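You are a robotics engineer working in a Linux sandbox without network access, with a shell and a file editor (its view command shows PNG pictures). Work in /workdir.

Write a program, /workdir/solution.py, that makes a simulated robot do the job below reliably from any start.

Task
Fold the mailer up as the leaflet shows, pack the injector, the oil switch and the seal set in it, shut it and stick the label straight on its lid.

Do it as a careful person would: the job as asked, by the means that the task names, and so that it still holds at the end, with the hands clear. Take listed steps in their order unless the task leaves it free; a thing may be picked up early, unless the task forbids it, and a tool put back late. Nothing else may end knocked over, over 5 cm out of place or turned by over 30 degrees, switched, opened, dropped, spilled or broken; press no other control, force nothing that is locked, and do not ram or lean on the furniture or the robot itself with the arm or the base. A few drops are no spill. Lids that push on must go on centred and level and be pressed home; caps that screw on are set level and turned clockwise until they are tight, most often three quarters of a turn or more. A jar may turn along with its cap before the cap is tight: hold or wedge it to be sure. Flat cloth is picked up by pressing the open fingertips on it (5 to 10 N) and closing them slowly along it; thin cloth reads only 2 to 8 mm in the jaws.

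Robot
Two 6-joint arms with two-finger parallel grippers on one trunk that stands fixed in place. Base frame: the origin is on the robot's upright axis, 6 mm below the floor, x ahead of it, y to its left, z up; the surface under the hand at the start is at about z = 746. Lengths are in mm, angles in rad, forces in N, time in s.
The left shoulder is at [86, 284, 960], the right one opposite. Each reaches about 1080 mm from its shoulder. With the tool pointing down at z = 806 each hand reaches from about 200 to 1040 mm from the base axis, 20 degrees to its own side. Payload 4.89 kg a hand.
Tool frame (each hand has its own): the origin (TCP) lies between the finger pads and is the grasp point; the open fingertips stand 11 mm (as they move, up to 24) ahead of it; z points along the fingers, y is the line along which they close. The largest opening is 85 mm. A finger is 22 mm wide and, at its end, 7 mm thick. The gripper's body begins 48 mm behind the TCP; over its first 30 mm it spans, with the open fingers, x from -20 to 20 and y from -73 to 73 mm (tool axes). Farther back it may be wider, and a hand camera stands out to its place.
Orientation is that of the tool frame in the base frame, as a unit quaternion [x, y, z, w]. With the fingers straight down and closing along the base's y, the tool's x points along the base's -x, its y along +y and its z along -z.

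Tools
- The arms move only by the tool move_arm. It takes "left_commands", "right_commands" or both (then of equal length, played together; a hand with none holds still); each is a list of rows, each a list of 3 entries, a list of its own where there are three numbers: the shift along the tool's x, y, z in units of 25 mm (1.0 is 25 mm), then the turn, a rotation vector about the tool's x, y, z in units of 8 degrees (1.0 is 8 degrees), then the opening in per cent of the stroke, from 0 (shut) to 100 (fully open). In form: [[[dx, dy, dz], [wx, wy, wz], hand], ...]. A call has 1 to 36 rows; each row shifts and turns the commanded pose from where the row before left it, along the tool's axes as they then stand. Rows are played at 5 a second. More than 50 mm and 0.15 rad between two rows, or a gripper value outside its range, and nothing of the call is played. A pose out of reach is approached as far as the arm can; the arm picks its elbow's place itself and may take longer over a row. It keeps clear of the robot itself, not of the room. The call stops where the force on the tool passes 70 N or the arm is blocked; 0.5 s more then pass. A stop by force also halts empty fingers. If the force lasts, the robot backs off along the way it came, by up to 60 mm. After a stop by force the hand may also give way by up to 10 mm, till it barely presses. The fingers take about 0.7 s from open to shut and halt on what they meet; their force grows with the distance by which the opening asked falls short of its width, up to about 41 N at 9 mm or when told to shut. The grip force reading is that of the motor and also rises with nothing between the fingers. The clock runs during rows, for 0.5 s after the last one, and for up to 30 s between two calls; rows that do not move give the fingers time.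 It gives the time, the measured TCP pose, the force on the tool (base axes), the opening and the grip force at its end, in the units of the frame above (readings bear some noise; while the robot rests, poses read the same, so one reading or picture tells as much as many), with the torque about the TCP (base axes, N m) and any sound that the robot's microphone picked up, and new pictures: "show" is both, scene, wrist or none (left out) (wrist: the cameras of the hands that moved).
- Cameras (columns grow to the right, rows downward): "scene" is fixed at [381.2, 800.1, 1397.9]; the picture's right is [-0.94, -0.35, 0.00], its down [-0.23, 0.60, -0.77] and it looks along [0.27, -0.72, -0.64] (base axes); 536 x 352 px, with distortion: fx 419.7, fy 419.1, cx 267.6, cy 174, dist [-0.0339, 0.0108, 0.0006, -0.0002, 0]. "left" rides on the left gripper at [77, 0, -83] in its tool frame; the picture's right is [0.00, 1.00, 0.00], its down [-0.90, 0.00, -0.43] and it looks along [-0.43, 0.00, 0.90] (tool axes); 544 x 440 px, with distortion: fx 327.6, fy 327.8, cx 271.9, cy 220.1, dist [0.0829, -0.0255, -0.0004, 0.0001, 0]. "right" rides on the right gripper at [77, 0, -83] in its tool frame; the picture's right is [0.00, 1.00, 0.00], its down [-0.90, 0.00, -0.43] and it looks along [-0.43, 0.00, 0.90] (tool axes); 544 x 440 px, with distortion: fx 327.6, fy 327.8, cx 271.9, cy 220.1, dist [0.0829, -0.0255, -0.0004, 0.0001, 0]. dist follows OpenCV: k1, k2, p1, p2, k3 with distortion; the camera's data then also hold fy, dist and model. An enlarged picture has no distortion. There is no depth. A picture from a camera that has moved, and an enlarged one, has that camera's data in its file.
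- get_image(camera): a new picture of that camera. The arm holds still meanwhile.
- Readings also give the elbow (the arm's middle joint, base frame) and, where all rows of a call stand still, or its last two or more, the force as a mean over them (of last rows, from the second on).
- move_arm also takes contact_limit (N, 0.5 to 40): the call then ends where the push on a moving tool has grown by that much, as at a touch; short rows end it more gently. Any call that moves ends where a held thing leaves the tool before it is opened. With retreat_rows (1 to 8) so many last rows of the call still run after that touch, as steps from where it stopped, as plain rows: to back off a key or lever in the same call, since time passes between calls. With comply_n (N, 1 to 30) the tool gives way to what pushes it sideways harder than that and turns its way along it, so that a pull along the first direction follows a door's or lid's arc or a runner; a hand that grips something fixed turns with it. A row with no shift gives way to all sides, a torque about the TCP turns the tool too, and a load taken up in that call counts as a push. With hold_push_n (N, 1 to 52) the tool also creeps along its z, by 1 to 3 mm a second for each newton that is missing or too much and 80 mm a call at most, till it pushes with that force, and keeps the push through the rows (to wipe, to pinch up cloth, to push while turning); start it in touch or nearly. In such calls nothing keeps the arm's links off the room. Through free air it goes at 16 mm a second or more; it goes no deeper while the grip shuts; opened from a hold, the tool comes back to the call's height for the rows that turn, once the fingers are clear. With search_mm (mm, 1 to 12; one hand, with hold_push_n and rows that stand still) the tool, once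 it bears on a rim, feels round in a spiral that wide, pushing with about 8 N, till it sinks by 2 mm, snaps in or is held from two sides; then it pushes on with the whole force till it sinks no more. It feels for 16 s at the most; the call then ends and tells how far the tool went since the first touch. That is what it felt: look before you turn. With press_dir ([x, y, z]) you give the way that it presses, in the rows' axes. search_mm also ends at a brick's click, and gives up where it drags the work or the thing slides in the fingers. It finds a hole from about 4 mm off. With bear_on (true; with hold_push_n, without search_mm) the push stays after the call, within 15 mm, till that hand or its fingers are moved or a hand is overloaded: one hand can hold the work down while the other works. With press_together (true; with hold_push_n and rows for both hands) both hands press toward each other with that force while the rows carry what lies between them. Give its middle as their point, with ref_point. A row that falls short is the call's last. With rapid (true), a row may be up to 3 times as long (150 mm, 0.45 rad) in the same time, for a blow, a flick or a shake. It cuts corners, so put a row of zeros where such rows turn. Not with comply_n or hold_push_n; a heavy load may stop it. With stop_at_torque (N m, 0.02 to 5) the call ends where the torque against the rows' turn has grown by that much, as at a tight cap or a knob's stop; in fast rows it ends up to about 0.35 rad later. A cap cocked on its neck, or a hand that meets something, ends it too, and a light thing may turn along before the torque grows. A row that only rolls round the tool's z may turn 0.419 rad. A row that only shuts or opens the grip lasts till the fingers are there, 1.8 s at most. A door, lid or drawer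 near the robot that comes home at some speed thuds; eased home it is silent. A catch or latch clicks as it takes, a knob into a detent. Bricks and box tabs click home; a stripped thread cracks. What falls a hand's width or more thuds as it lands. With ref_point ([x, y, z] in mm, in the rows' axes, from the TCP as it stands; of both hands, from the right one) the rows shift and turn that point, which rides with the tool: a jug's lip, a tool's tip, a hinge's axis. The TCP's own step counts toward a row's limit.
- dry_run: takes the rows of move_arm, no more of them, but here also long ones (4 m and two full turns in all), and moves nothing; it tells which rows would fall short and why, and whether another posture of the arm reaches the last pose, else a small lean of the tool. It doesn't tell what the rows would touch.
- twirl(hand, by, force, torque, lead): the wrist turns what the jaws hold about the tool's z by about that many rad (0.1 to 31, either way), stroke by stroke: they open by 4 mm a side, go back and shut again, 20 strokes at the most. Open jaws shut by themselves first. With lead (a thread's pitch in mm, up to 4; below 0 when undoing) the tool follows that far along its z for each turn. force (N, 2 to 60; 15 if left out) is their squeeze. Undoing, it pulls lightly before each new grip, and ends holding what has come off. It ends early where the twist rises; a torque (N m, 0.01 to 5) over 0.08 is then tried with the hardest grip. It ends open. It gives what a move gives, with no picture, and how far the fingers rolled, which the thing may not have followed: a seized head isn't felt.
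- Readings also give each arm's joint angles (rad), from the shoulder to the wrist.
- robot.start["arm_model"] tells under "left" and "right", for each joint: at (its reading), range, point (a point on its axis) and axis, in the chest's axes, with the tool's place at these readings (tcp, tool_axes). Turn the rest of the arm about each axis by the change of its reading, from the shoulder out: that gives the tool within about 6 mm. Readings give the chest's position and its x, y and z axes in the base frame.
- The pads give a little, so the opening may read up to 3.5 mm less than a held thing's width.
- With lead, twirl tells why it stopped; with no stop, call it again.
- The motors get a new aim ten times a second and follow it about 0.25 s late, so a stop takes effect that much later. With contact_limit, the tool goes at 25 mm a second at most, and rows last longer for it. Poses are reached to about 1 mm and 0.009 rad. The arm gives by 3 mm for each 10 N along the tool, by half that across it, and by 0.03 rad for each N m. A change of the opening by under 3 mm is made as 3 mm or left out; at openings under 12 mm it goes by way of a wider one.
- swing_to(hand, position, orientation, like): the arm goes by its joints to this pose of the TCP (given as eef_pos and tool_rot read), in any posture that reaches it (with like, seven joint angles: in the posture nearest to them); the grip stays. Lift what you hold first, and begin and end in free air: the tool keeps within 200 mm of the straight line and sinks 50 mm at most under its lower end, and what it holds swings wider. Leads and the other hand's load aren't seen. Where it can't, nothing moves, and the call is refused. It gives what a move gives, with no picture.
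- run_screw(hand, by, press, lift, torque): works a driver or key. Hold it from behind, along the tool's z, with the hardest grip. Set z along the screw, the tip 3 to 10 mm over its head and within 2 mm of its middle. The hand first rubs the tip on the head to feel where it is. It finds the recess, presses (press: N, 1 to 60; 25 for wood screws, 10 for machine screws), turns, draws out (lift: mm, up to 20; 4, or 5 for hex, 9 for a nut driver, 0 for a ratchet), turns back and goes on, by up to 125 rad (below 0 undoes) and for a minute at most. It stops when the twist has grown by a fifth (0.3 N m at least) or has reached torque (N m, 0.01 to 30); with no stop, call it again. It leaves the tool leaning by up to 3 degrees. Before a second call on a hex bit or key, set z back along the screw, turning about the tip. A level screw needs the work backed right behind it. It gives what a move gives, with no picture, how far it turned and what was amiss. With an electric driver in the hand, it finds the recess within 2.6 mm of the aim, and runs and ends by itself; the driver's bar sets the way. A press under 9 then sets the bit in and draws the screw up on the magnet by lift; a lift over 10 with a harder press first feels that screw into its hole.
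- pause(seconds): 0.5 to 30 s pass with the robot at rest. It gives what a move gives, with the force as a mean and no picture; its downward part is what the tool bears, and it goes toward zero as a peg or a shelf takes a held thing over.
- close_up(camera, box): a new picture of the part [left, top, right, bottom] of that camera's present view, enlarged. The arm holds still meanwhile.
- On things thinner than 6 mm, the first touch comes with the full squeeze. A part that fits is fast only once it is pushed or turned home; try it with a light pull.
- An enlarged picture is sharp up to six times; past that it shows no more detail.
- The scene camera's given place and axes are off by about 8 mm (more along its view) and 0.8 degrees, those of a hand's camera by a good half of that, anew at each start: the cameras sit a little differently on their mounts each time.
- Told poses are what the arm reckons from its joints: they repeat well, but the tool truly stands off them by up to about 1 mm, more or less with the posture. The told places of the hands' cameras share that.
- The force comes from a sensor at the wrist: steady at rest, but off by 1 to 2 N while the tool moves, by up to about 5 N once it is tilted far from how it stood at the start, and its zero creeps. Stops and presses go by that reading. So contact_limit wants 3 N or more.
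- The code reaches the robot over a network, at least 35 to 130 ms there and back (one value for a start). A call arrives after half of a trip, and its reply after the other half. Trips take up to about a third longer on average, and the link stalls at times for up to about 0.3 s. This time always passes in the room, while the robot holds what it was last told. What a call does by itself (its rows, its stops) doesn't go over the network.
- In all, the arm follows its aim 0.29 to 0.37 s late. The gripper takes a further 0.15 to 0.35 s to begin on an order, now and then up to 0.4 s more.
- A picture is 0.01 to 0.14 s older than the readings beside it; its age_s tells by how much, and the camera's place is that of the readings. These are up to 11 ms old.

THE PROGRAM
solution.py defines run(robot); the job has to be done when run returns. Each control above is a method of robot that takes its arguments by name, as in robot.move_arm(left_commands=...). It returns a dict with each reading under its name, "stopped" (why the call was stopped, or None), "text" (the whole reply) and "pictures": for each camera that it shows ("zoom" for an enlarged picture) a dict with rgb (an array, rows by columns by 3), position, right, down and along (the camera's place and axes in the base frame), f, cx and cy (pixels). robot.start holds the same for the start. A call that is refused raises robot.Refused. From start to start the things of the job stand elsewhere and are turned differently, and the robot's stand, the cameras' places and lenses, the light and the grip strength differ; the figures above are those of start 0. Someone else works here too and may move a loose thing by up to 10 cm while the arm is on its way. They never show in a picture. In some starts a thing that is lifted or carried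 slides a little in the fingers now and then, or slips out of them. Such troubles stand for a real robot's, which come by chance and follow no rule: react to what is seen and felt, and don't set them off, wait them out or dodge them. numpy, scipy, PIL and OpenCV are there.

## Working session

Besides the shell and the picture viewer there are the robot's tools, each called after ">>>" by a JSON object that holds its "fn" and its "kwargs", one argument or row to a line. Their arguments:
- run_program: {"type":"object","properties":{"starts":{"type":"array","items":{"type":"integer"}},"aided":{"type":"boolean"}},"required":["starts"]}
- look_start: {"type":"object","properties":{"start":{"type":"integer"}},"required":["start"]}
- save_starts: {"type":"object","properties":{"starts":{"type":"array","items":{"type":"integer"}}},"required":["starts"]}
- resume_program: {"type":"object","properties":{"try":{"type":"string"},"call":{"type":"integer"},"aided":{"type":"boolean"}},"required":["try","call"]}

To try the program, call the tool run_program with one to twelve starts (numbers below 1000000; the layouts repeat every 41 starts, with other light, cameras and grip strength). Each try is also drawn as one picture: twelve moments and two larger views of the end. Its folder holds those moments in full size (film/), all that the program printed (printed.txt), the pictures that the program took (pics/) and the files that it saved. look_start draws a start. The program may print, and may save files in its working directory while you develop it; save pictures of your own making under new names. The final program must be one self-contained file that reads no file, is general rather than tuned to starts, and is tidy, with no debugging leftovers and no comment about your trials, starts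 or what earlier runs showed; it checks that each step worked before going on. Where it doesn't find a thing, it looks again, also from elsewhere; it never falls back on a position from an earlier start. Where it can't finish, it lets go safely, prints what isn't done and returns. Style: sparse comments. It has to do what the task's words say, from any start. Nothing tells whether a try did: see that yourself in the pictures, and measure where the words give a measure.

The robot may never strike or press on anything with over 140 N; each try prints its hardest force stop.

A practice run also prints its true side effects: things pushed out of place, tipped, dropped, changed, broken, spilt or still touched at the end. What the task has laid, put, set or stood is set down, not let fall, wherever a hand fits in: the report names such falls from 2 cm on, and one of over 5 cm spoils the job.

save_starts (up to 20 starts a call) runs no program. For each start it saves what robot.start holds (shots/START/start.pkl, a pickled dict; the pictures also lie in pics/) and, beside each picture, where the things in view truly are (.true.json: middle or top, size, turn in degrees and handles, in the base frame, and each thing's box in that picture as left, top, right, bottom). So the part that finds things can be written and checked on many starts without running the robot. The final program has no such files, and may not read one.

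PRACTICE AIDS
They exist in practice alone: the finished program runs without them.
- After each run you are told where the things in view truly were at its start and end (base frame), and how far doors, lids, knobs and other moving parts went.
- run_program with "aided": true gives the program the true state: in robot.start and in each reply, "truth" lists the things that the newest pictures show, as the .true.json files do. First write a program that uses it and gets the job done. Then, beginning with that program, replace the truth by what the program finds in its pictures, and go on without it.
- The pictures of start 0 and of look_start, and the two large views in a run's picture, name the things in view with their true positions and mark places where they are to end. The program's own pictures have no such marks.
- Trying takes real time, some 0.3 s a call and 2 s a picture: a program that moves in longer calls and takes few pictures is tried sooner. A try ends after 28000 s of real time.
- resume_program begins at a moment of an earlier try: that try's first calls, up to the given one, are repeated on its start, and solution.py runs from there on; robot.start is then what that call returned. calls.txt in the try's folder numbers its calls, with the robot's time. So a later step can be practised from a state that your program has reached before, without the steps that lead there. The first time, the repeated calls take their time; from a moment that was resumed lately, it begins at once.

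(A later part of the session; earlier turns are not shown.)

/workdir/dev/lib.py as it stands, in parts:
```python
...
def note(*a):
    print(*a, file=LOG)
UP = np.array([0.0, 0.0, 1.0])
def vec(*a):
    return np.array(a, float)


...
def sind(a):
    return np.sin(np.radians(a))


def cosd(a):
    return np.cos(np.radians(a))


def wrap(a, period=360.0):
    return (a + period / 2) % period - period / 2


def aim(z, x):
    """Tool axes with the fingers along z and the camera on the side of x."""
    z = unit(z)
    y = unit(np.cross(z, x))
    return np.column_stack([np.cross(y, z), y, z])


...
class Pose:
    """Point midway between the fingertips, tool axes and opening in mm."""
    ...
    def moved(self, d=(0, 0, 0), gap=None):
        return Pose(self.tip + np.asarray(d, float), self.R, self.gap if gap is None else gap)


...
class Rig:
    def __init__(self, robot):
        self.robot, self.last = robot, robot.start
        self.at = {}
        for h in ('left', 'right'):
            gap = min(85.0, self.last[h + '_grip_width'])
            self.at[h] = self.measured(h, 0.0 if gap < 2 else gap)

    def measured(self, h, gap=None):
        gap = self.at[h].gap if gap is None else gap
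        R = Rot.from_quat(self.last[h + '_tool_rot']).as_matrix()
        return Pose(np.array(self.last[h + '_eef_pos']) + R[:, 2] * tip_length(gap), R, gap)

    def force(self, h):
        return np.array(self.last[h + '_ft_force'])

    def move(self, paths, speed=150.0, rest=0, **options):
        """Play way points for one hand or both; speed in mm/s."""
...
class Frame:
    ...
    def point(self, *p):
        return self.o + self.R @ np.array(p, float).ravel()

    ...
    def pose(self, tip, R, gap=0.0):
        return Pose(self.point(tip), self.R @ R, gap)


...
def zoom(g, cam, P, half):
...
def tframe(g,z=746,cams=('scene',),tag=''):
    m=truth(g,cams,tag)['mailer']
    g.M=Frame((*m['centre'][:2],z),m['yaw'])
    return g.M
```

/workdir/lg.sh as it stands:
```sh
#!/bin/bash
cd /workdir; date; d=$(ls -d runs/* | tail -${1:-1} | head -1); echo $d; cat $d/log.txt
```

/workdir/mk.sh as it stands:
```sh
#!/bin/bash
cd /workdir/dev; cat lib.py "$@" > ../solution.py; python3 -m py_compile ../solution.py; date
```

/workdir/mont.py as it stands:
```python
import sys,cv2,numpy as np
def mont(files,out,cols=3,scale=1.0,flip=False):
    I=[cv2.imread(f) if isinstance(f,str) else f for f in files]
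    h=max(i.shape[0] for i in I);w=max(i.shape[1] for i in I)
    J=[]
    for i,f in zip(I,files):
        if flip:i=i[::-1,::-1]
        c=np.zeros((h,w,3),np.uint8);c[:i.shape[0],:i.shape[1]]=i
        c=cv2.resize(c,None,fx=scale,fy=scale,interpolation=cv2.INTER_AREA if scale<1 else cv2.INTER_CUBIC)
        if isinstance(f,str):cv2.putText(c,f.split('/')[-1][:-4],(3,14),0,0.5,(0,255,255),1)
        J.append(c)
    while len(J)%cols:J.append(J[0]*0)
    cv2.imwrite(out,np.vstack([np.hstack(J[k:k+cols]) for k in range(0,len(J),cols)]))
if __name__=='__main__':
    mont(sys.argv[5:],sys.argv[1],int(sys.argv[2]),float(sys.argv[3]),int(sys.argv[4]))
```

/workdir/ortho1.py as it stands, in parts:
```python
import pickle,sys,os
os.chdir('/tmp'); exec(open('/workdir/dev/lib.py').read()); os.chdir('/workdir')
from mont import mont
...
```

```bash
cd /workdir
cat > dev/geom.py <<'EOF'

# The blank, flat, in its own frame: x to the right, y toward the lid, z up from the table.
# name: (parent, point on the crease, way the panel extends, outline)
def both_halves(half):
    return half + [(-x, y) for x, y in reversed(half)]


PANELS = {
    'base': (None, (0, 0), (0, 1), both_halves([(103.2, -61.5), (103.2, 61.5)])),
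    'front': ('base', (0, -61.5), (0, -1),
              both_halves([(4, -111.8), (8.5, -115.5), (10.5, -122), (100, -122), (100, -61.5)])),
    'back': ('base', (0, 61.5), (0, 1), both_halves([(100, 61.5), (100, 122.6)])),
    'lid': ('back', (0, 122.6), (0, 1), both_halves([(92, 122.6), (92, 242.3)])),
    'tuck': ('lid', (0, 242.3), (0, 1),
             both_halves([(87.5, 242.3), (87, 277), (84.5, 287), (77, 295), (66, 298)])),
}
for side in (1, -1):
    for name, parent, crease, outline in (
            ('front ear', 'front', 100, [(100, -121), (133, -118), (157, -105), (157, -67), (153, -63.5), (100, -63.5)]),
            ('back ear', 'back', 100, [(100, 63.5), (153, 63.5), (157, 67), (157, 105), (133, 118), (100, 121)]),
            ('wing', 'lid', 92, [(92, 124), (104, 126.5), (117, 136), (131, 153), (144, 176), (144, 217), (92, 237)]),
            ('outer', 'base', 103.2, [(103.2, -62.5), (164.2, -62.5), (164.2, 62.5), (103.2, 62.5)]),
            ('top', ('outer', side), 164.2, [(164.2, -59), (171.1, -59), (171.1, 59), (164.2, 59)]),
            ('inner', ('top', side), 171.1, [(171.1, -59), (230.5, -56), (230.5, 56), (171.1, 59)])):
        PANELS[name, side] = (parent, (side * crease, 0), (side, 0), [(side * x, y) for x, y in outline][::side])


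def panel_frame(name, angles):
    """Turn and shift that take a point of the flat blank to its place in the folded one."""
    parent, crease, way, _ = PANELS[name]
    if parent is None:
        return np.eye(3), np.zeros(3)
    R0, t0 = panel_frame(parent, angles)
    R = Rot.from_rotvec(vec(way[1], -way[0], 0) * np.radians(angles.get(name, 0.0))).as_matrix()
    pivot = vec(*crease, 1.5)
    return R0 @ R, t0 + R0 @ (pivot - R @ pivot)


def lean(tilt, toward, camera):
    """Tool axes with the wrist leaning toward a bearing and the camera on the side of another."""
    axis = vec(-sind(toward), cosd(toward), 0)
    return Rot.from_rotvec(axis * np.radians(tilt)).as_matrix() @ aim(-UP, (cosd(camera), sind(camera), 0))


# Corners of the shut fingers' ends, from the point between the tips.
TIP_HULL = np.array([(sx * x, sy * y, z) for sx in (1, -1) for sy in (1, -1) for x, y, z in
                     ((6, 7.3, 0), (9.5, 7.3, -1.5), (11, 7.3, -5), (7, 12.5, -6.5), (7, 14.3, -12))])


def touching(point, push, R):
    """Where the tip of shut fingers stands when they bear on a face at a point."""
    hull = TIP_HULL @ R.T
    return np.asarray(point, float) - push * (hull @ push).max()


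def behind(name, spot, angles, R):
    """Tip position of shut fingers that bear on a panel's outer face."""
    Rp, t = panel_frame(name, angles)
    return touching(Rp @ vec(*spot, 0) + t, Rp[:, 2], R)

EOF
cat > model.py <<'EOF'
"""Offline kinematics and clearance checks."""
import pickle,os,sys,re
import numpy as np,cv2
from scipy.spatial.transform import Rotation as Rot
def load(*files):
    ns={}
    cwd=os.getcwd(); os.chdir('/tmp')
    exec(compile(''.join(open('/workdir/dev/'+f).read() for f in files),'sol','exec'),ns); os.chdir(cwd)
    return ns
START=pickle.load(open('/workdir/shots/0/start.pkl','rb'))
IDX=[0,1,3,4,5,6]
def rod(a,t):
    K=np.array([[0,-a[2],a[1]],[a[2],0,-a[0]],[-a[1],a[0],0]]);return np.eye(3)+np.sin(t)*K+(1-np.cos(t))*K@K
class Arm:
    def __init__(s,h):
        m=START['arm_model'][h]; s.q0=np.array(m['at'])[IDX]; s.rng=np.array(m['range'])[IDX]
        s.P=np.array(m['point'])[IDX]+[0,0,960]; s.A=np.array(m['axis'])[IDX]; s.A/=np.linalg.norm(s.A,axis=1)[:,None]
        s.tcp=np.array(m['tcp'])+[0,0,960]; s.R=np.array(m['tool_axes']).T; s.q=s.q0.copy()
    def fk(s,q):
        R=np.eye(3);t=np.zeros(3);P=[];A=[]
        for p,a,d in zip(s.P,s.A,q-s.q0):
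            P.append(R@p+t);A.append(R@a);r=rod(a,d);t=t+R@(p-r@p);R=R@r
        return R@s.tcp+t,R@s.R,np.array(P),np.array(A)
    def ik(s,p,R):
        q=s.q.copy()
        for i in range(30):
            t,r,P,A=s.fk(q);e=np.r_[(p-t)/300,Rot.from_matrix(R@r.T).as_rotvec()]
            if np.abs(e).max()<1e-4:break
            J=np.vstack([np.cross(A,t-P).T/300,A.T]);d=np.linalg.solve(J.T@J+1e-4*np.eye(6),J.T@e)
            q=np.clip(q+d/max(1,np.abs(d).max()/.3),s.rng[:,0],s.rng[:,1])
        s.q=q;return np.abs(e).max()*300
    def capsules(s):
        t,r,P,A=s.fk(s.q);z=r[:,2]
        lat=P[4]-P[3];lat/=np.linalg.norm(lat);wc=t-z*242;ax=wc-P[4];ax/=np.linalg.norm(ax)
        return {'upper':(P[1],P[2]+lat*131,58),'fore':(P[2],P[3],42),'w1':(P[3]-lat*15,P[4],42),'w2':(P[4]-ax*15,wc,42),'w3':(wc-z*15,t-z*141,40)}
def tipl(g): return np.sqrt(57.5**2-(g/2-5.5)**2)-33
def box(P,lo,hi):
    lo,hi=np.array(lo),np.array(hi);d=np.abs(P-(lo+hi)/2)-(hi-lo)/2
    return np.linalg.norm(np.maximum(d,0),axis=1)+np.minimum(d.max(1),0)
def seg(P,a,b):
    a,b=np.array(a,float),np.array(b,float);t=np.clip((P-a)@(b-a)/((b-a)@(b-a)),0,1);return np.linalg.norm(P-a-t[:,None]*(b-a),axis=1)
def ext(d2,d1): return np.hypot(np.maximum(d2,0),np.maximum(d1,0))+np.minimum(np.maximum(d1,d2),0)
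def grip_sdf(P,gap):
    Q=P.copy();Q[:,1]=np.abs(Q[:,1]);h=gap/2;z=tipl(gap);X=np.abs(P[:,0])
    return {'pad':ext(box(Q[:,[0,2]],(-6,z-33),(6,z-5))-5,np.abs(Q[:,1]-h-3.65)-3.65),'backing':box(Q,(-7,h+7,z-40),(7,h+14,z-7.5)),
     'knuckle':ext(seg(Q[:,1:],(h+8,z-45),(h+27,z-52))-6.5,X-13.5),
     'link':np.minimum(ext(seg(Q[:,1:],(h+8,z-50),(13,-78))-6.5,X-19.5),ext(seg(Q[:,1:],(h+27,z-52),(59+3*gap/85,-72-22*gap/85))-6.5,X-16)),
     'palm':np.minimum(box(Q,(-21,-44,-105),(21,44,-70)),box(Q,(-21,-20,-70),(21,20,-49))),
     'body':ext(np.hypot(P[:,0],P[:,1])-38,np.abs(P[:,2]+150)-47),
     'cam':box(Q,(62,-21,-125),(102,21,-86)),'sbox':box(Q,(-58,-16,-130),(-34,16,-88))}
_c={}
def grip_cloud(gap):
    k=int(round(gap/5))*5
    if k not in _c:
        G=np.mgrid[-60:106:5,-80:81:5,-200:26:5].reshape(3,-1).T.astype(float)
        d=np.min(list(grip_sdf(G,k).values()),0);_c[k]=G[(d<0.5)&(d>-4.5)][::2]
    return _c[k]
def panel_clouds(ns):
    out={}
    for n,(_,_,_,poly) in ns['PANELS'].items():
        p=np.array(poly,'f4');pts=[a+(b-a)*t for a,b in zip(p,np.roll(p,-1,0)) for t in np.arange(0,1,3/max(3,np.linalg.norm(b-a)))]
        pts+=[(x,y) for x in np.arange(p[:,0].min(),p[:,0].max(),7) for y in np.arange(p[:,1].min(),p[:,1].max(),7) if cv2.pointPolygonTest(p,(float(x),float(y)),False)>0]
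        out[n]=np.c_[np.array(pts),np.full(len(pts),1.5)]
    return out
class Fake:
    """Plays rows kinematically and reports reach, arm-arm, table and mailer clearances."""
    class Refused(Exception): pass
    def __init__(s,ns,start=START,near=4,verbose=True):
        s.ns=ns;s.start=start;s.arm={h:Arm(h) for h in ('left','right')};s.t=0;s.near=near;s.verbose=verbose
        s.p={h:np.array(start[h+'_eef_pos']) for h in s.arm};s.R={h:Rot.from_quat(start[h+'_tool_rot']).as_matrix() for h in s.arm};s.g={h:85. for h in s.arm}
        s.clouds=panel_clouds(ns);s.rig=None;s.extra={};s.issues=[]
        for h in s.arm:s.arm[h].ik(s.p[h],s.R[h])
    def reply(s):
        r={'stopped':None,'text':'time_s','time_s':s.t}
        for h in s.arm: r.update({h+'_eef_pos':s.p[h].tolist(),h+'_tool_rot':Rot.from_matrix(s.R[h]).as_quat().tolist(),h+'_ft_force':[0,0,0],h+'_grip_width':s.g[h],h+'_joint angles':np.insert(s.arm[h].q,2,0).tolist()})
        return r
    def get_image(s,**k): return {}
    close_up=get_image
    def pause(s,**k): return s.reply()
    def move_arm(s,left_commands=None,right_commands=None,**k):
        cmd={h:c for h,c in (('left',left_commands),('right',right_commands)) if c};W={}
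        def low(key,d,lim):
            if d<lim and d<W.get(key,(1e9,))[0]:W[key]=(d,i)
        M=getattr(s.rig,'M',None);ang=getattr(s.rig,'angles',{})
        cl=dict(s.extra)
        if M is not None and s.near is not None:
            for n,c in s.clouds.items():
                R,t=s.ns['panel_frame'](n,ang);cl[n]=(c@R.T+t)@M.R.T+M.o
        N=len(next(iter(cmd.values())))
        for i in range(N):
            for h,c in cmd.items():
                d,w,g=c[i];d=np.array(d)*25;w=np.radians(np.array(w)*8)
                assert np.linalg.norm(d)<=50 and np.linalg.norm(w)<=.15,(d,w)
                s.p[h]=s.p[h]+s.R[h]@d;s.R[h]=s.R[h]@Rot.from_rotvec(w).as_matrix();s.g[h]=g*.85
                a=s.arm[h];e=a.ik(s.p[h],s.R[h]);low(h[0]+' REACH',-e,-1)
                mg=np.minimum(a.q-a.rng[:,0],a.rng[:,1]-a.q);low(h[0]+' JOINT%d'%mg.argmin(),np.degrees(mg.min()),10)
                low(h[0]+' SING',np.degrees(abs(np.arcsin(np.sin(a.q[4])))),15)
                for n,c in cl.items():
                    L=(c-s.p[h])@s.R[h];L=L[(np.abs(L[:,:2]).max(1)<115)&(L[:,2]<35)&(L[:,2]>-210)]
                    if len(L):
                        D={k:v.min()-1.5 for k,v in grip_sdf(L,s.g[h]).items()}
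                        nm=n if isinstance(n,str) else n[0]+'+-'[n[1]<0]
                        low(h[0]+' tip/'+nm,min(D.pop('pad'),D.pop('backing')),s.near or 10)
                        k2=min(D,key=D.get);low(h[0]+' '+k2.upper()+'/'+nm,D[k2],s.near or 10)
                    for k2,(p,q,r) in a.capsules().items(): low(h[0]+' '+k2.upper()+'/'+str(n),seg(c,p,q).min()-r,10)
                if M is not None:
                    G=grip_cloud(s.g[h]);G=G[G[:,2]<-15]@s.R[h].T+s.p[h];G=G[G[:,0]>getattr(s,'edge',428)]
                    if len(G):low(h[0]+' TABLE',G[:,2].min()-M.o[2],8)
                for k2,(p,q,r) in a.capsules().items():
                    pts=np.linspace(p,q,8)
                    if k2!='upper': low(h[0]+' %s/TRUNK'%k2,min(box(pts,(-130,-520,700),(150,520,800)).min(),seg(pts,(0,0,700),(0,0,1600)).min()-30)-r,30)
            C={h:s.arm[h].capsules() for h in s.arm}
            for h,o in (('left','right'),('right','left')):
                G=grip_cloud(s.g[h])@s.R[h].T+s.p[h]
                for k2,(p,q,r) in C[o].items():
                    low('ARMS',seg(G,p,q).min()-r,25)
                    for k3,(p3,q3,r3) in C[h].items(): low('ARMS',seg(np.linspace(p3,q3,12),p,q).min()-r-r3,25)
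            if np.linalg.norm(s.p['left']-s.p['right'])<330: low('HANDS',np.min(list(grip_sdf((G-s.p['left'])@s.R['left'],s.g['left']).values())),20)
        s.t+=N/5+.6
        f=sys._getframe(1);where=[]
        while f and len(where)<2:
            if f.f_code.co_filename=='sol' and f.f_code.co_name!='move':where.append('%s:%d'%(f.f_code.co_name,f.f_lineno-f.f_code.co_firstlineno))
            f=f.f_back
        if W:
            s.issues.append((where,W))
            if s.verbose:print('<'.join(where),'(%d)'%N,'; '.join('%s %.0f@%d'%(k,*v) for k,v in W.items()))
        return s.reply()
EOF
cat > dev/f1.py <<'EOF'

HAND = {1: 'right', -1: 'left'}


def bearing(side, a):
    """A bearing given for the right half of the mailer, mirrored for the left half."""
    return a if side > 0 else 180 - a


def slant(side, tilt, toward, camera):
    return lean(tilt, bearing(side, toward), bearing(side, camera))


def hold_pose(g, spot, R, force):
    return g.M.pose(touching((*spot, 3 - force / 2.6), -UP, R), R)


def hold(g, hand, spot, R, force=25):
    g.move({hand: [hold_pose(g, spot, R, -260), hold_pose(g, spot, R, -15)]})
    g.move({hand: hold_pose(g, spot, R, force)}, speed=30)


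def drag(g, goal, spots):
    R = lean(0, 0, 180)
    start = g.M
    def at(M, z):
        return {h: Pose(M.point(*s, z), R, 0) for h, s in spots.items()}
    g.move(at(start, 60))
    g.move(at(start, 8))
    g.move(at(start, -1), speed=30)
    steps = [at(Frame(start.o + t * (goal.o - start.o), start.yaw + t * wrap(goal.yaw - start.yaw)), -1) for t in np.linspace(0, 1, 7)[1:]]
    g.M = goal
    g.move({h: [s[h] for s in steps] for h in spots}, speed=100, rest=1)
    g.move(at(goal, 60))


def raise_back(g, over=147):
    M = g.M
    H = lean(45, -135, -45)
    # seesaw
    g.move({'left': [hold_pose(g, (-30, -108), H, -150), hold_pose(g, (-30, -108), H, -10)],
            'right': [M.pose((135, 275, 80), lean(50, 0, -90)), M.pose((110, 272, 12), lean(50, 0, -90))]})
    g.move({'left': hold_pose(g, (-30, -108), H, 0).moved((0, 0, -12))}, speed=20, rest=1)
    check(g, 'seesaw')
    g.move({'right': M.pose((66, 272, 9), lean(50, 0, -90))}, speed=60)
    g.move({'left': hold_pose(g, (-30, -108), H, -40)}, speed=30)
    g.move({'left': hold_pose(g, (-86, -42), H, -30)})
    g.move({'left': hold_pose(g, (-86, -42), H, 28)}, speed=30)
    check(g, 'under')
    path = []
    for a in range(15, 91, 15):
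        R = lean(50 - a / 9, a / 3, -90 + a / 9)
        path.append(M.pose(behind('tuck', (62, 268), {'back': a}, R), R))
    g.move({'right': path}, speed=120)
    g.angles['back'] = 90
    check(g, 'up')
    path = []
    for a, spot, R in ((100, (50, 225), lean(30, 60, -50)), (108, (10, 190), lean(22, 70, -20)), (116, (-30, 155), lean(15, 60, 0))):
        path.append(M.pose(behind('lid', spot, {'back': a}, R), R))
    g.angles['back'] = 116
    g.move({'right': path}, speed=100)
    check(g, 'slid')
    g.angles['back'] = over
    arc = lambda a: M.pose(behind('lid', spot, {'back': a}, R), R)
    g.move({'right': [arc(a) for a in np.linspace(116, over, 4)[1:]]}, speed=60, rest=1)
    check(g, 'over')
    g.angles['back'] = 93
    R2 = lean(28, 70, 0)
    g.move({'right': [arc(130), arc(115), M.pose(behind('lid', spot, {'back': 95}, R2), R2), M.pose(behind('lid', spot, {'back': 70}, R2), R2)]}, speed=80, rest=1)
    check(g, 'free')

EOF
cat > dev/e3.py <<'EOF'
def check(g,tag,cams=('scene',)):
    if hasattr(g.robot,'clouds'): return
    r=zoom(g,'scene',g.M.point(0,50,70),330)
    T={t['name']:t for t in r.get('truth',[])}
    m=T.get('mailer')
    if m: note('TRUTH',tag,m['centre'],m['yaw'],m['tilt'],{n[7:]: t['now'] for n, t in T.items() if 'now' in t and abs(t['now']) > 0.5})
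    return T
def main(g):
    g.angles={}
    g.M=Frame((641,49.6,746),-83.9)
    drag(g,Frame((484,70,746),-90),{'left':(-120,60),'right':(120,60)})
    if not hasattr(g.robot,'clouds'): tframe(g)
    raise_back(g)
EOF
cat > off.py <<'EOF'
import sys,model
ns=model.load('lib.py',*sys.argv[1:]);f=model.Fake(ns);g=f.rig=ns['Rig'](f);ns['main'](g);print('time',f.t)
EOF
python3 off.py geom.py f1.py e3.py
```

```text
drag:7<main:3 (2) l tip/back ear- -4@1; l tip/outer- -4@1; r tip/back ear+ -4@1; r tip/outer+ -4@1; r tip/base 4@1
drag:10<main:3 (13) l tip/lid 4@0; l tip/wing- -4@0; r tip/wing+ -4@0; l tip/back ear- -4@6; l tip/back 4@6; r tip/back ear+ -4@7; l tip/outer- -4@11; r tip/outer+ -4@11
raise_back:4<main:5 (11) l JOINT2 5@7; l tip/front 4@10; l w2/TRUNK 30@10
raise_back:6<main:5 (5) l JOINT2 8@0; l tip/front -5@3; l w2/TRUNK 14@3; l w1/TRUNK 26@3
raise_back:8<main:5 (4) r tip/tuck 0@3
raise_back:9<main:5 (5) l JOINT2 7@4; l tip/front -5@0; l w2/TRUNK 19@0
raise_back:10<main:5 (3) l JOINT2 7@0
raise_back:11<main:5 (4) l JOINT2 9@0; l tip/base -4@3; l tip/front -3@3; l tip/outer- -4@3; l tip/front ear- -1@3
raise_back:24<main:5 (11) r tip/lid 1@10
raise_back:28<main:5 (7) r tip/lid 1@5
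raise_back:32<main:5 (11) r PALM/lid -18@1; r W3/lid 8@0; r BODY/tuck -34@1; r W3/tuck -35@1; r CAM/wing+ 4@1; r tip/lid -5@5; r PALM/tuck -18@4; r KNUCKLE/lid -7@5; r LINK/lid -5@6; r LINK/tuck -7@6
time 31.2
```

```bash
cd /workdir; python3 - <<'EOF'
s=open('model.py').read()
s=s.replace("""        cl=dict(s.extra)
        if M is not None and s.near is not None:
            for n,c in s.clouds.items():
                R,t=s.ns['panel_frame'](n,ang);cl[n]=(c@R.T+t)@M.R.T+M.o
        N=len(next(iter(cmd.values())))
        for i in range(N):
""","""        cl=dict(s.extra);old=getattr(s,'old',ang);s.old=dict(ang)
        N=len(next(iter(cmd.values())))
        NM=max([i+1 for c in cmd.values() for i,r in enumerate(c) if np.abs(r[0]).max()>1e-9]+[1])
        for i in range(N):
            if M is not None and s.near is not None and (i==0 or old!=ang):
                tt=min(1,(i+1)/NM);an={n:old.get(n,0)*(1-tt)+tt*ang.get(n,0) for n in s.clouds}
                for n,c in s.clouds.items():
                    R,t=s.ns['panel_frame'](n,an);cl[n]=(c@R.T+t)@M.R.T+M.o
""")
open('model.py','w').write(s)
s=open('dev/f1.py').read()
s=s.replace("(-30, -108), H,","(-30, -108), V,").replace("    # seesaw","    V = lean(0, 0, -90)")
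open('dev/f1.py','w').write(s)
EOF
python3 off.py geom.py f1.py e3.py | tail -7; ./mk.sh geom.py f1.py e3.py
```

```text
raise_back:8<main:5 (4) r tip/tuck 0@3
raise_back:9<main:5 (5) l tip/front -2@0
raise_back:10<main:5 (8) l JOINT2 9@7
raise_back:11<main:5 (4) l JOINT2 9@0; l tip/base -4@3; l tip/front -3@3; l tip/outer- -4@3; l tip/front ear- -1@3
raise_back:24<main:5 (11) r LINK/tuck -7@9; r LINK/lid -8@7; r PALM/tuck -18@7; r W3/tuck 3@7; r tip/lid -5@8
raise_back:28<main:5 (7) r tip/lid 1@0
time 32.199999999999996
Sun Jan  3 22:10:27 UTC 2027
```

>>> {"fn": "run_program", "kwargs": {
  "starts": [0],
  "aided": true
}}

```text
start 0: the program ran to its end; ended at 34 s after 15 calls; force stops 0; side effects: sk mailer is still touched; picture: runs/015_start0/film.png
truly, at the start (base frame, mm): mailer middle [641.0, 50.0, 747.0], turned -84.0 degrees; injector middle [866.0, 302.0, 757.0], turned -101.0 degrees; mailer inside top [645.0, 50.0, 749.0], turned -84.0 degrees; oil switch middle [706.0, 466.0, 762.0], turned 77.0 degrees; seal set middle [565.0, 402.0, 757.0], turned -169.0 degrees; label middle [681.0, -267.0, 821.0], turned -83.0 degrees; mailer right inner wall middle [662.0, -151.0, 747.0], turned to 0.0 degrees (shut 90.0, open 0.0); mailer right wall top middle [659.0, -117.0, 747.0], turned to 0.0 degrees (shut 90.0, open 0.0); label feeder middle [717.0, -262.0, 783.0], turned -83.0 degrees; mailer right outer wall middle [655.0, -84.0, 747.0], turned to 0.0 degrees (shut 90.0, open 0.0); mailer right front ear middle [564.0, -87.0, 747.0], turned to -0.0 degrees (shut 90.0, open 0.0); mailer right back ear middle [745.0, -68.0, 747.0], turned to 0.0 degrees (shut 90.0, open 0.0); mailer front wall middle [550.0, 40.0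, 747.0], turned to 0.0 degrees (shut 90.0, open 0.0); mailer right lid wing middle [836.0, -45.0, 747.0], turned to 0.0 degrees (shut 90.0, open 0.0); mailer back wall middle [733.0, 59.0, 747.0], turned to -0.0 degrees (shut 90.0, open 0.0); mailer left inner wall middle [620.0, 250.0, 747.0], turned to 0.0 degrees (shut 90.0, open 0.0)
truly, at the end (base frame, mm): mailer middle [436.0, 63.0, 722.0], turned -103.0 degrees; injector middle [866.0, 302.0, 757.0], turned -101.0 degrees; mailer inside top [435.0, 61.0, 726.0], turned -103.0 degrees; oil switch middle [706.0, 466.0, 762.0], turned 77.0 degrees; seal set middle [565.0, 402.0, 757.0], turned -169.0 degrees; label middle [681.0, -267.0, 821.0], turned -83.0 degrees; mailer left outer wall middle [460.0, 172.0, 796.0], turned to 1.0 degrees (shut 90.0, open 0.0); mailer left front ear middle [434.0, 219.0, 722.0], turned to 1.3 degrees (shut 90.0, open 0.0); mailer left wall top middle [466.0, 200.0, 814.0], turned to 0.1 degrees (shut 90.0, open 0.0); mailer left inner wall middle [471.0, 227.0, 833.0], turned to 0.0 degrees (shut 90.0, open 0.0); mailer front wall middle [410.0, 116.0, 652.0], turned to 1.4 degrees (shut 90.0, open 0.0); mailer left back ear middle [474.0, 115.0, 864.0], turned to -0.0 degrees (shut 90.0, open 0.0); mailer left lid wing middle [498.0, 53.0, 925.0], turned to 0.0 degrees (shut 90.0, open 0.0); mailer back wall middle [451.0, 11.0, 795.0], turned to 18.4 degrees (shut 90.0, open 0.0); mailer lid middle [476.0, -40.0, 862.0], turned to -29.9 degrees (shut 90.0, open 0.0); mailer tuck flap middle [516.0, -89.0, 921.0], turned to -1.4 degrees (shut 90.0, open 0.0)
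truly, parts that move: mailer right inner wall turns from 90 (shut) to 0 (open) degrees: 0 at the start, 0 to 0 on the way, 0 at the end; mailer right wall top turns from 90 (shut) to 0 (open) degrees: 0 at the start, 0 to 0.1 on the way, 0.1 at the end; mailer right outer wall turns from 90 (shut) to 0 (open) degrees: 0 at the start, 0 to 0 on the way, -0 at the end; mailer right front ear turns from 90 (shut) to 0 (open) degrees: -0 at the start, -0 to 0.1 on the way, 0.1 at the end; mailer right back ear turns from 90 (shut) to 0 (open) degrees: 0 at the start, 0 to 0 on the way, -0 at the end; mailer front wall turns from 90 (shut) to 0 (open) degrees: 0 at the start, -3.4 to 1.5 on the way, 1.4 at the end; mailer right lid wing turns from 90 (shut) to 0 (open) degrees: 0 at the start, -59 to 0 on the way, -59 at the end; mailer back wall turns from 90 (shut) to 0 (open) degrees: -0 at the start, -0.5 to 45.3 on the way, 18.4 at the end
```

```bash
cd /workdir; ./lg.sh; cat > zm.sh <<'EOF'
#!/bin/bash
cd /workdir; python3 mont.py /tmp/a.png ${1:-4} ${2:-0.75} 0 $(ls $(ls -d runs/* | tail -1)/pics/*zoom.png | tail -${3:-12})
EOF
chmod +x zm.sh; ./zm.sh 3 0.85
```

```text
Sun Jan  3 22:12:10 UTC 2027
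runs/015_start0
t=3.3 | l -119.8,59.7,60.3 e 0.2,-0.3,0.3 0.4d F 0.3,0.4,0.1 g 0.0 | r 119.5,59.0,59.7 e -0.5,-1.0,-0.3 0.3d F 0.1,-0.0,0.0 g 0.0
t=4.4 | l -120.0,60.1,7.9 e 0.0,0.1,-0.1 0.1d F 0.4,0.5,0.0 g 0.0 | r 119.5,58.8,8.5 e -0.5,-1.2,0.5 0.3d F -0.1,0.3,0.6 g 0.0
t=5.5 | l -120.1,60.2,2.6 e -0.1,0.2,3.6 0.3d F -0.8,-0.2,5.4 g 0.0 | r 119.6,59.3,3.0 e -0.4,-0.7,4.0 0.4d F 0.7,-2.2,10.0 g 0.0
t=8.9 | l -119.4,61.4,2.3 e 0.6,1.4,3.3 0.3d F 1.4,3.0,7.5 g 0.0 | r 120.0,61.8,2.7 e 0.0,1.8,3.7 0.5d F 1.0,3.1,8.8 g 0.0
t=10.3 | l -120.4,59.9,60.2 e -0.4,-0.1,0.2 0.2d F 0.8,0.5,-0.8 g 0.0 | r 120.1,59.7,59.4 e 0.1,-0.3,-0.6 0.3d F 0.7,0.1,-0.1 g 0.0
t=13.2 | l -29.9,-107.7,7.5 e 0.1,0.3,0.6 0.2d F -0.6,-0.6,-0.1 g 0.0 | r 109.4,271.4,11.3 e -0.6,-0.6,-0.7 0.3d F 0.4,1.9,1.4 g 0.0
t=15.0 | l -30.0,-107.7,-8.3 e -0.0,0.3,0.7 0.2d F 0.5,0.8,1.6 g 0.0
t=16.5 | r 65.2,271.8,8.5 e -0.8,-0.2,-0.5 0.3d F 1.0,2.3,0.8 g 0.0
t=18.2 | l -30.1,-107.9,19.2 e -0.1,0.1,0.8 0.2d F 0.9,0.4,-0.6 g 0.0
t=20.5 | l -86.3,-42.2,20.7 e -0.3,-0.2,1.0 0.3d F 1.3,3.1,0.2 g 0.0
t=22.1 | l -86.2,-42.3,5.0 e -0.2,-0.3,7.6 0.7d F 1.2,4.5,21.2 g 0.0
t=26.3 | r 61.8,71.6,207.9 e -0.2,-0.6,-0.1 0.1d F -0.3,0.7,1.4 g 0.0
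t=29.2 | r -30.6,27.2,89.8 e -0.6,-0.2,0.9 0.3d F 0.3,0.3,0.8 g 0.0 the right forearm leant on something, up to 8 N
t=31.4 | r -30.6,-14.1,56.9 e -0.6,0.3,0.5 0.3d F -0.4,0.6,0.7 g 0.0 the right forearm leant on something, up to 20 N
t=34.3 | r -30.5,106.1,83.9 e -0.5,-1.0,-0.5 0.2d F -0.0,-0.4,0.7 g 0.0 the right forearm leant on something, up to 9 Nls: cannot access 'runs/015_start0/pics/*zoom.png': No such file or directory
Traceback (most recent call last):
  File "/workdir/mont.py", line 15, in <module>
    mont(sys.argv[5:],sys.argv[1],int(sys.argv[2]),float(sys.argv[3]),int(sys.argv[4]))
    ~~~~^^^^^^^^^^^^^^^^^^^^^^^^^^^^^^^^^^^^^^^^^^^^^^^^^^^^^^^^^^^^^^^^^^^^^^^^^^^^^^^
  File "/workdir/mont.py", line 4, in mont
    h=max(i.shape[0] for i in I);w=max(i.shape[1] for i in I)
ValueError: max() iterable argument is empty
```

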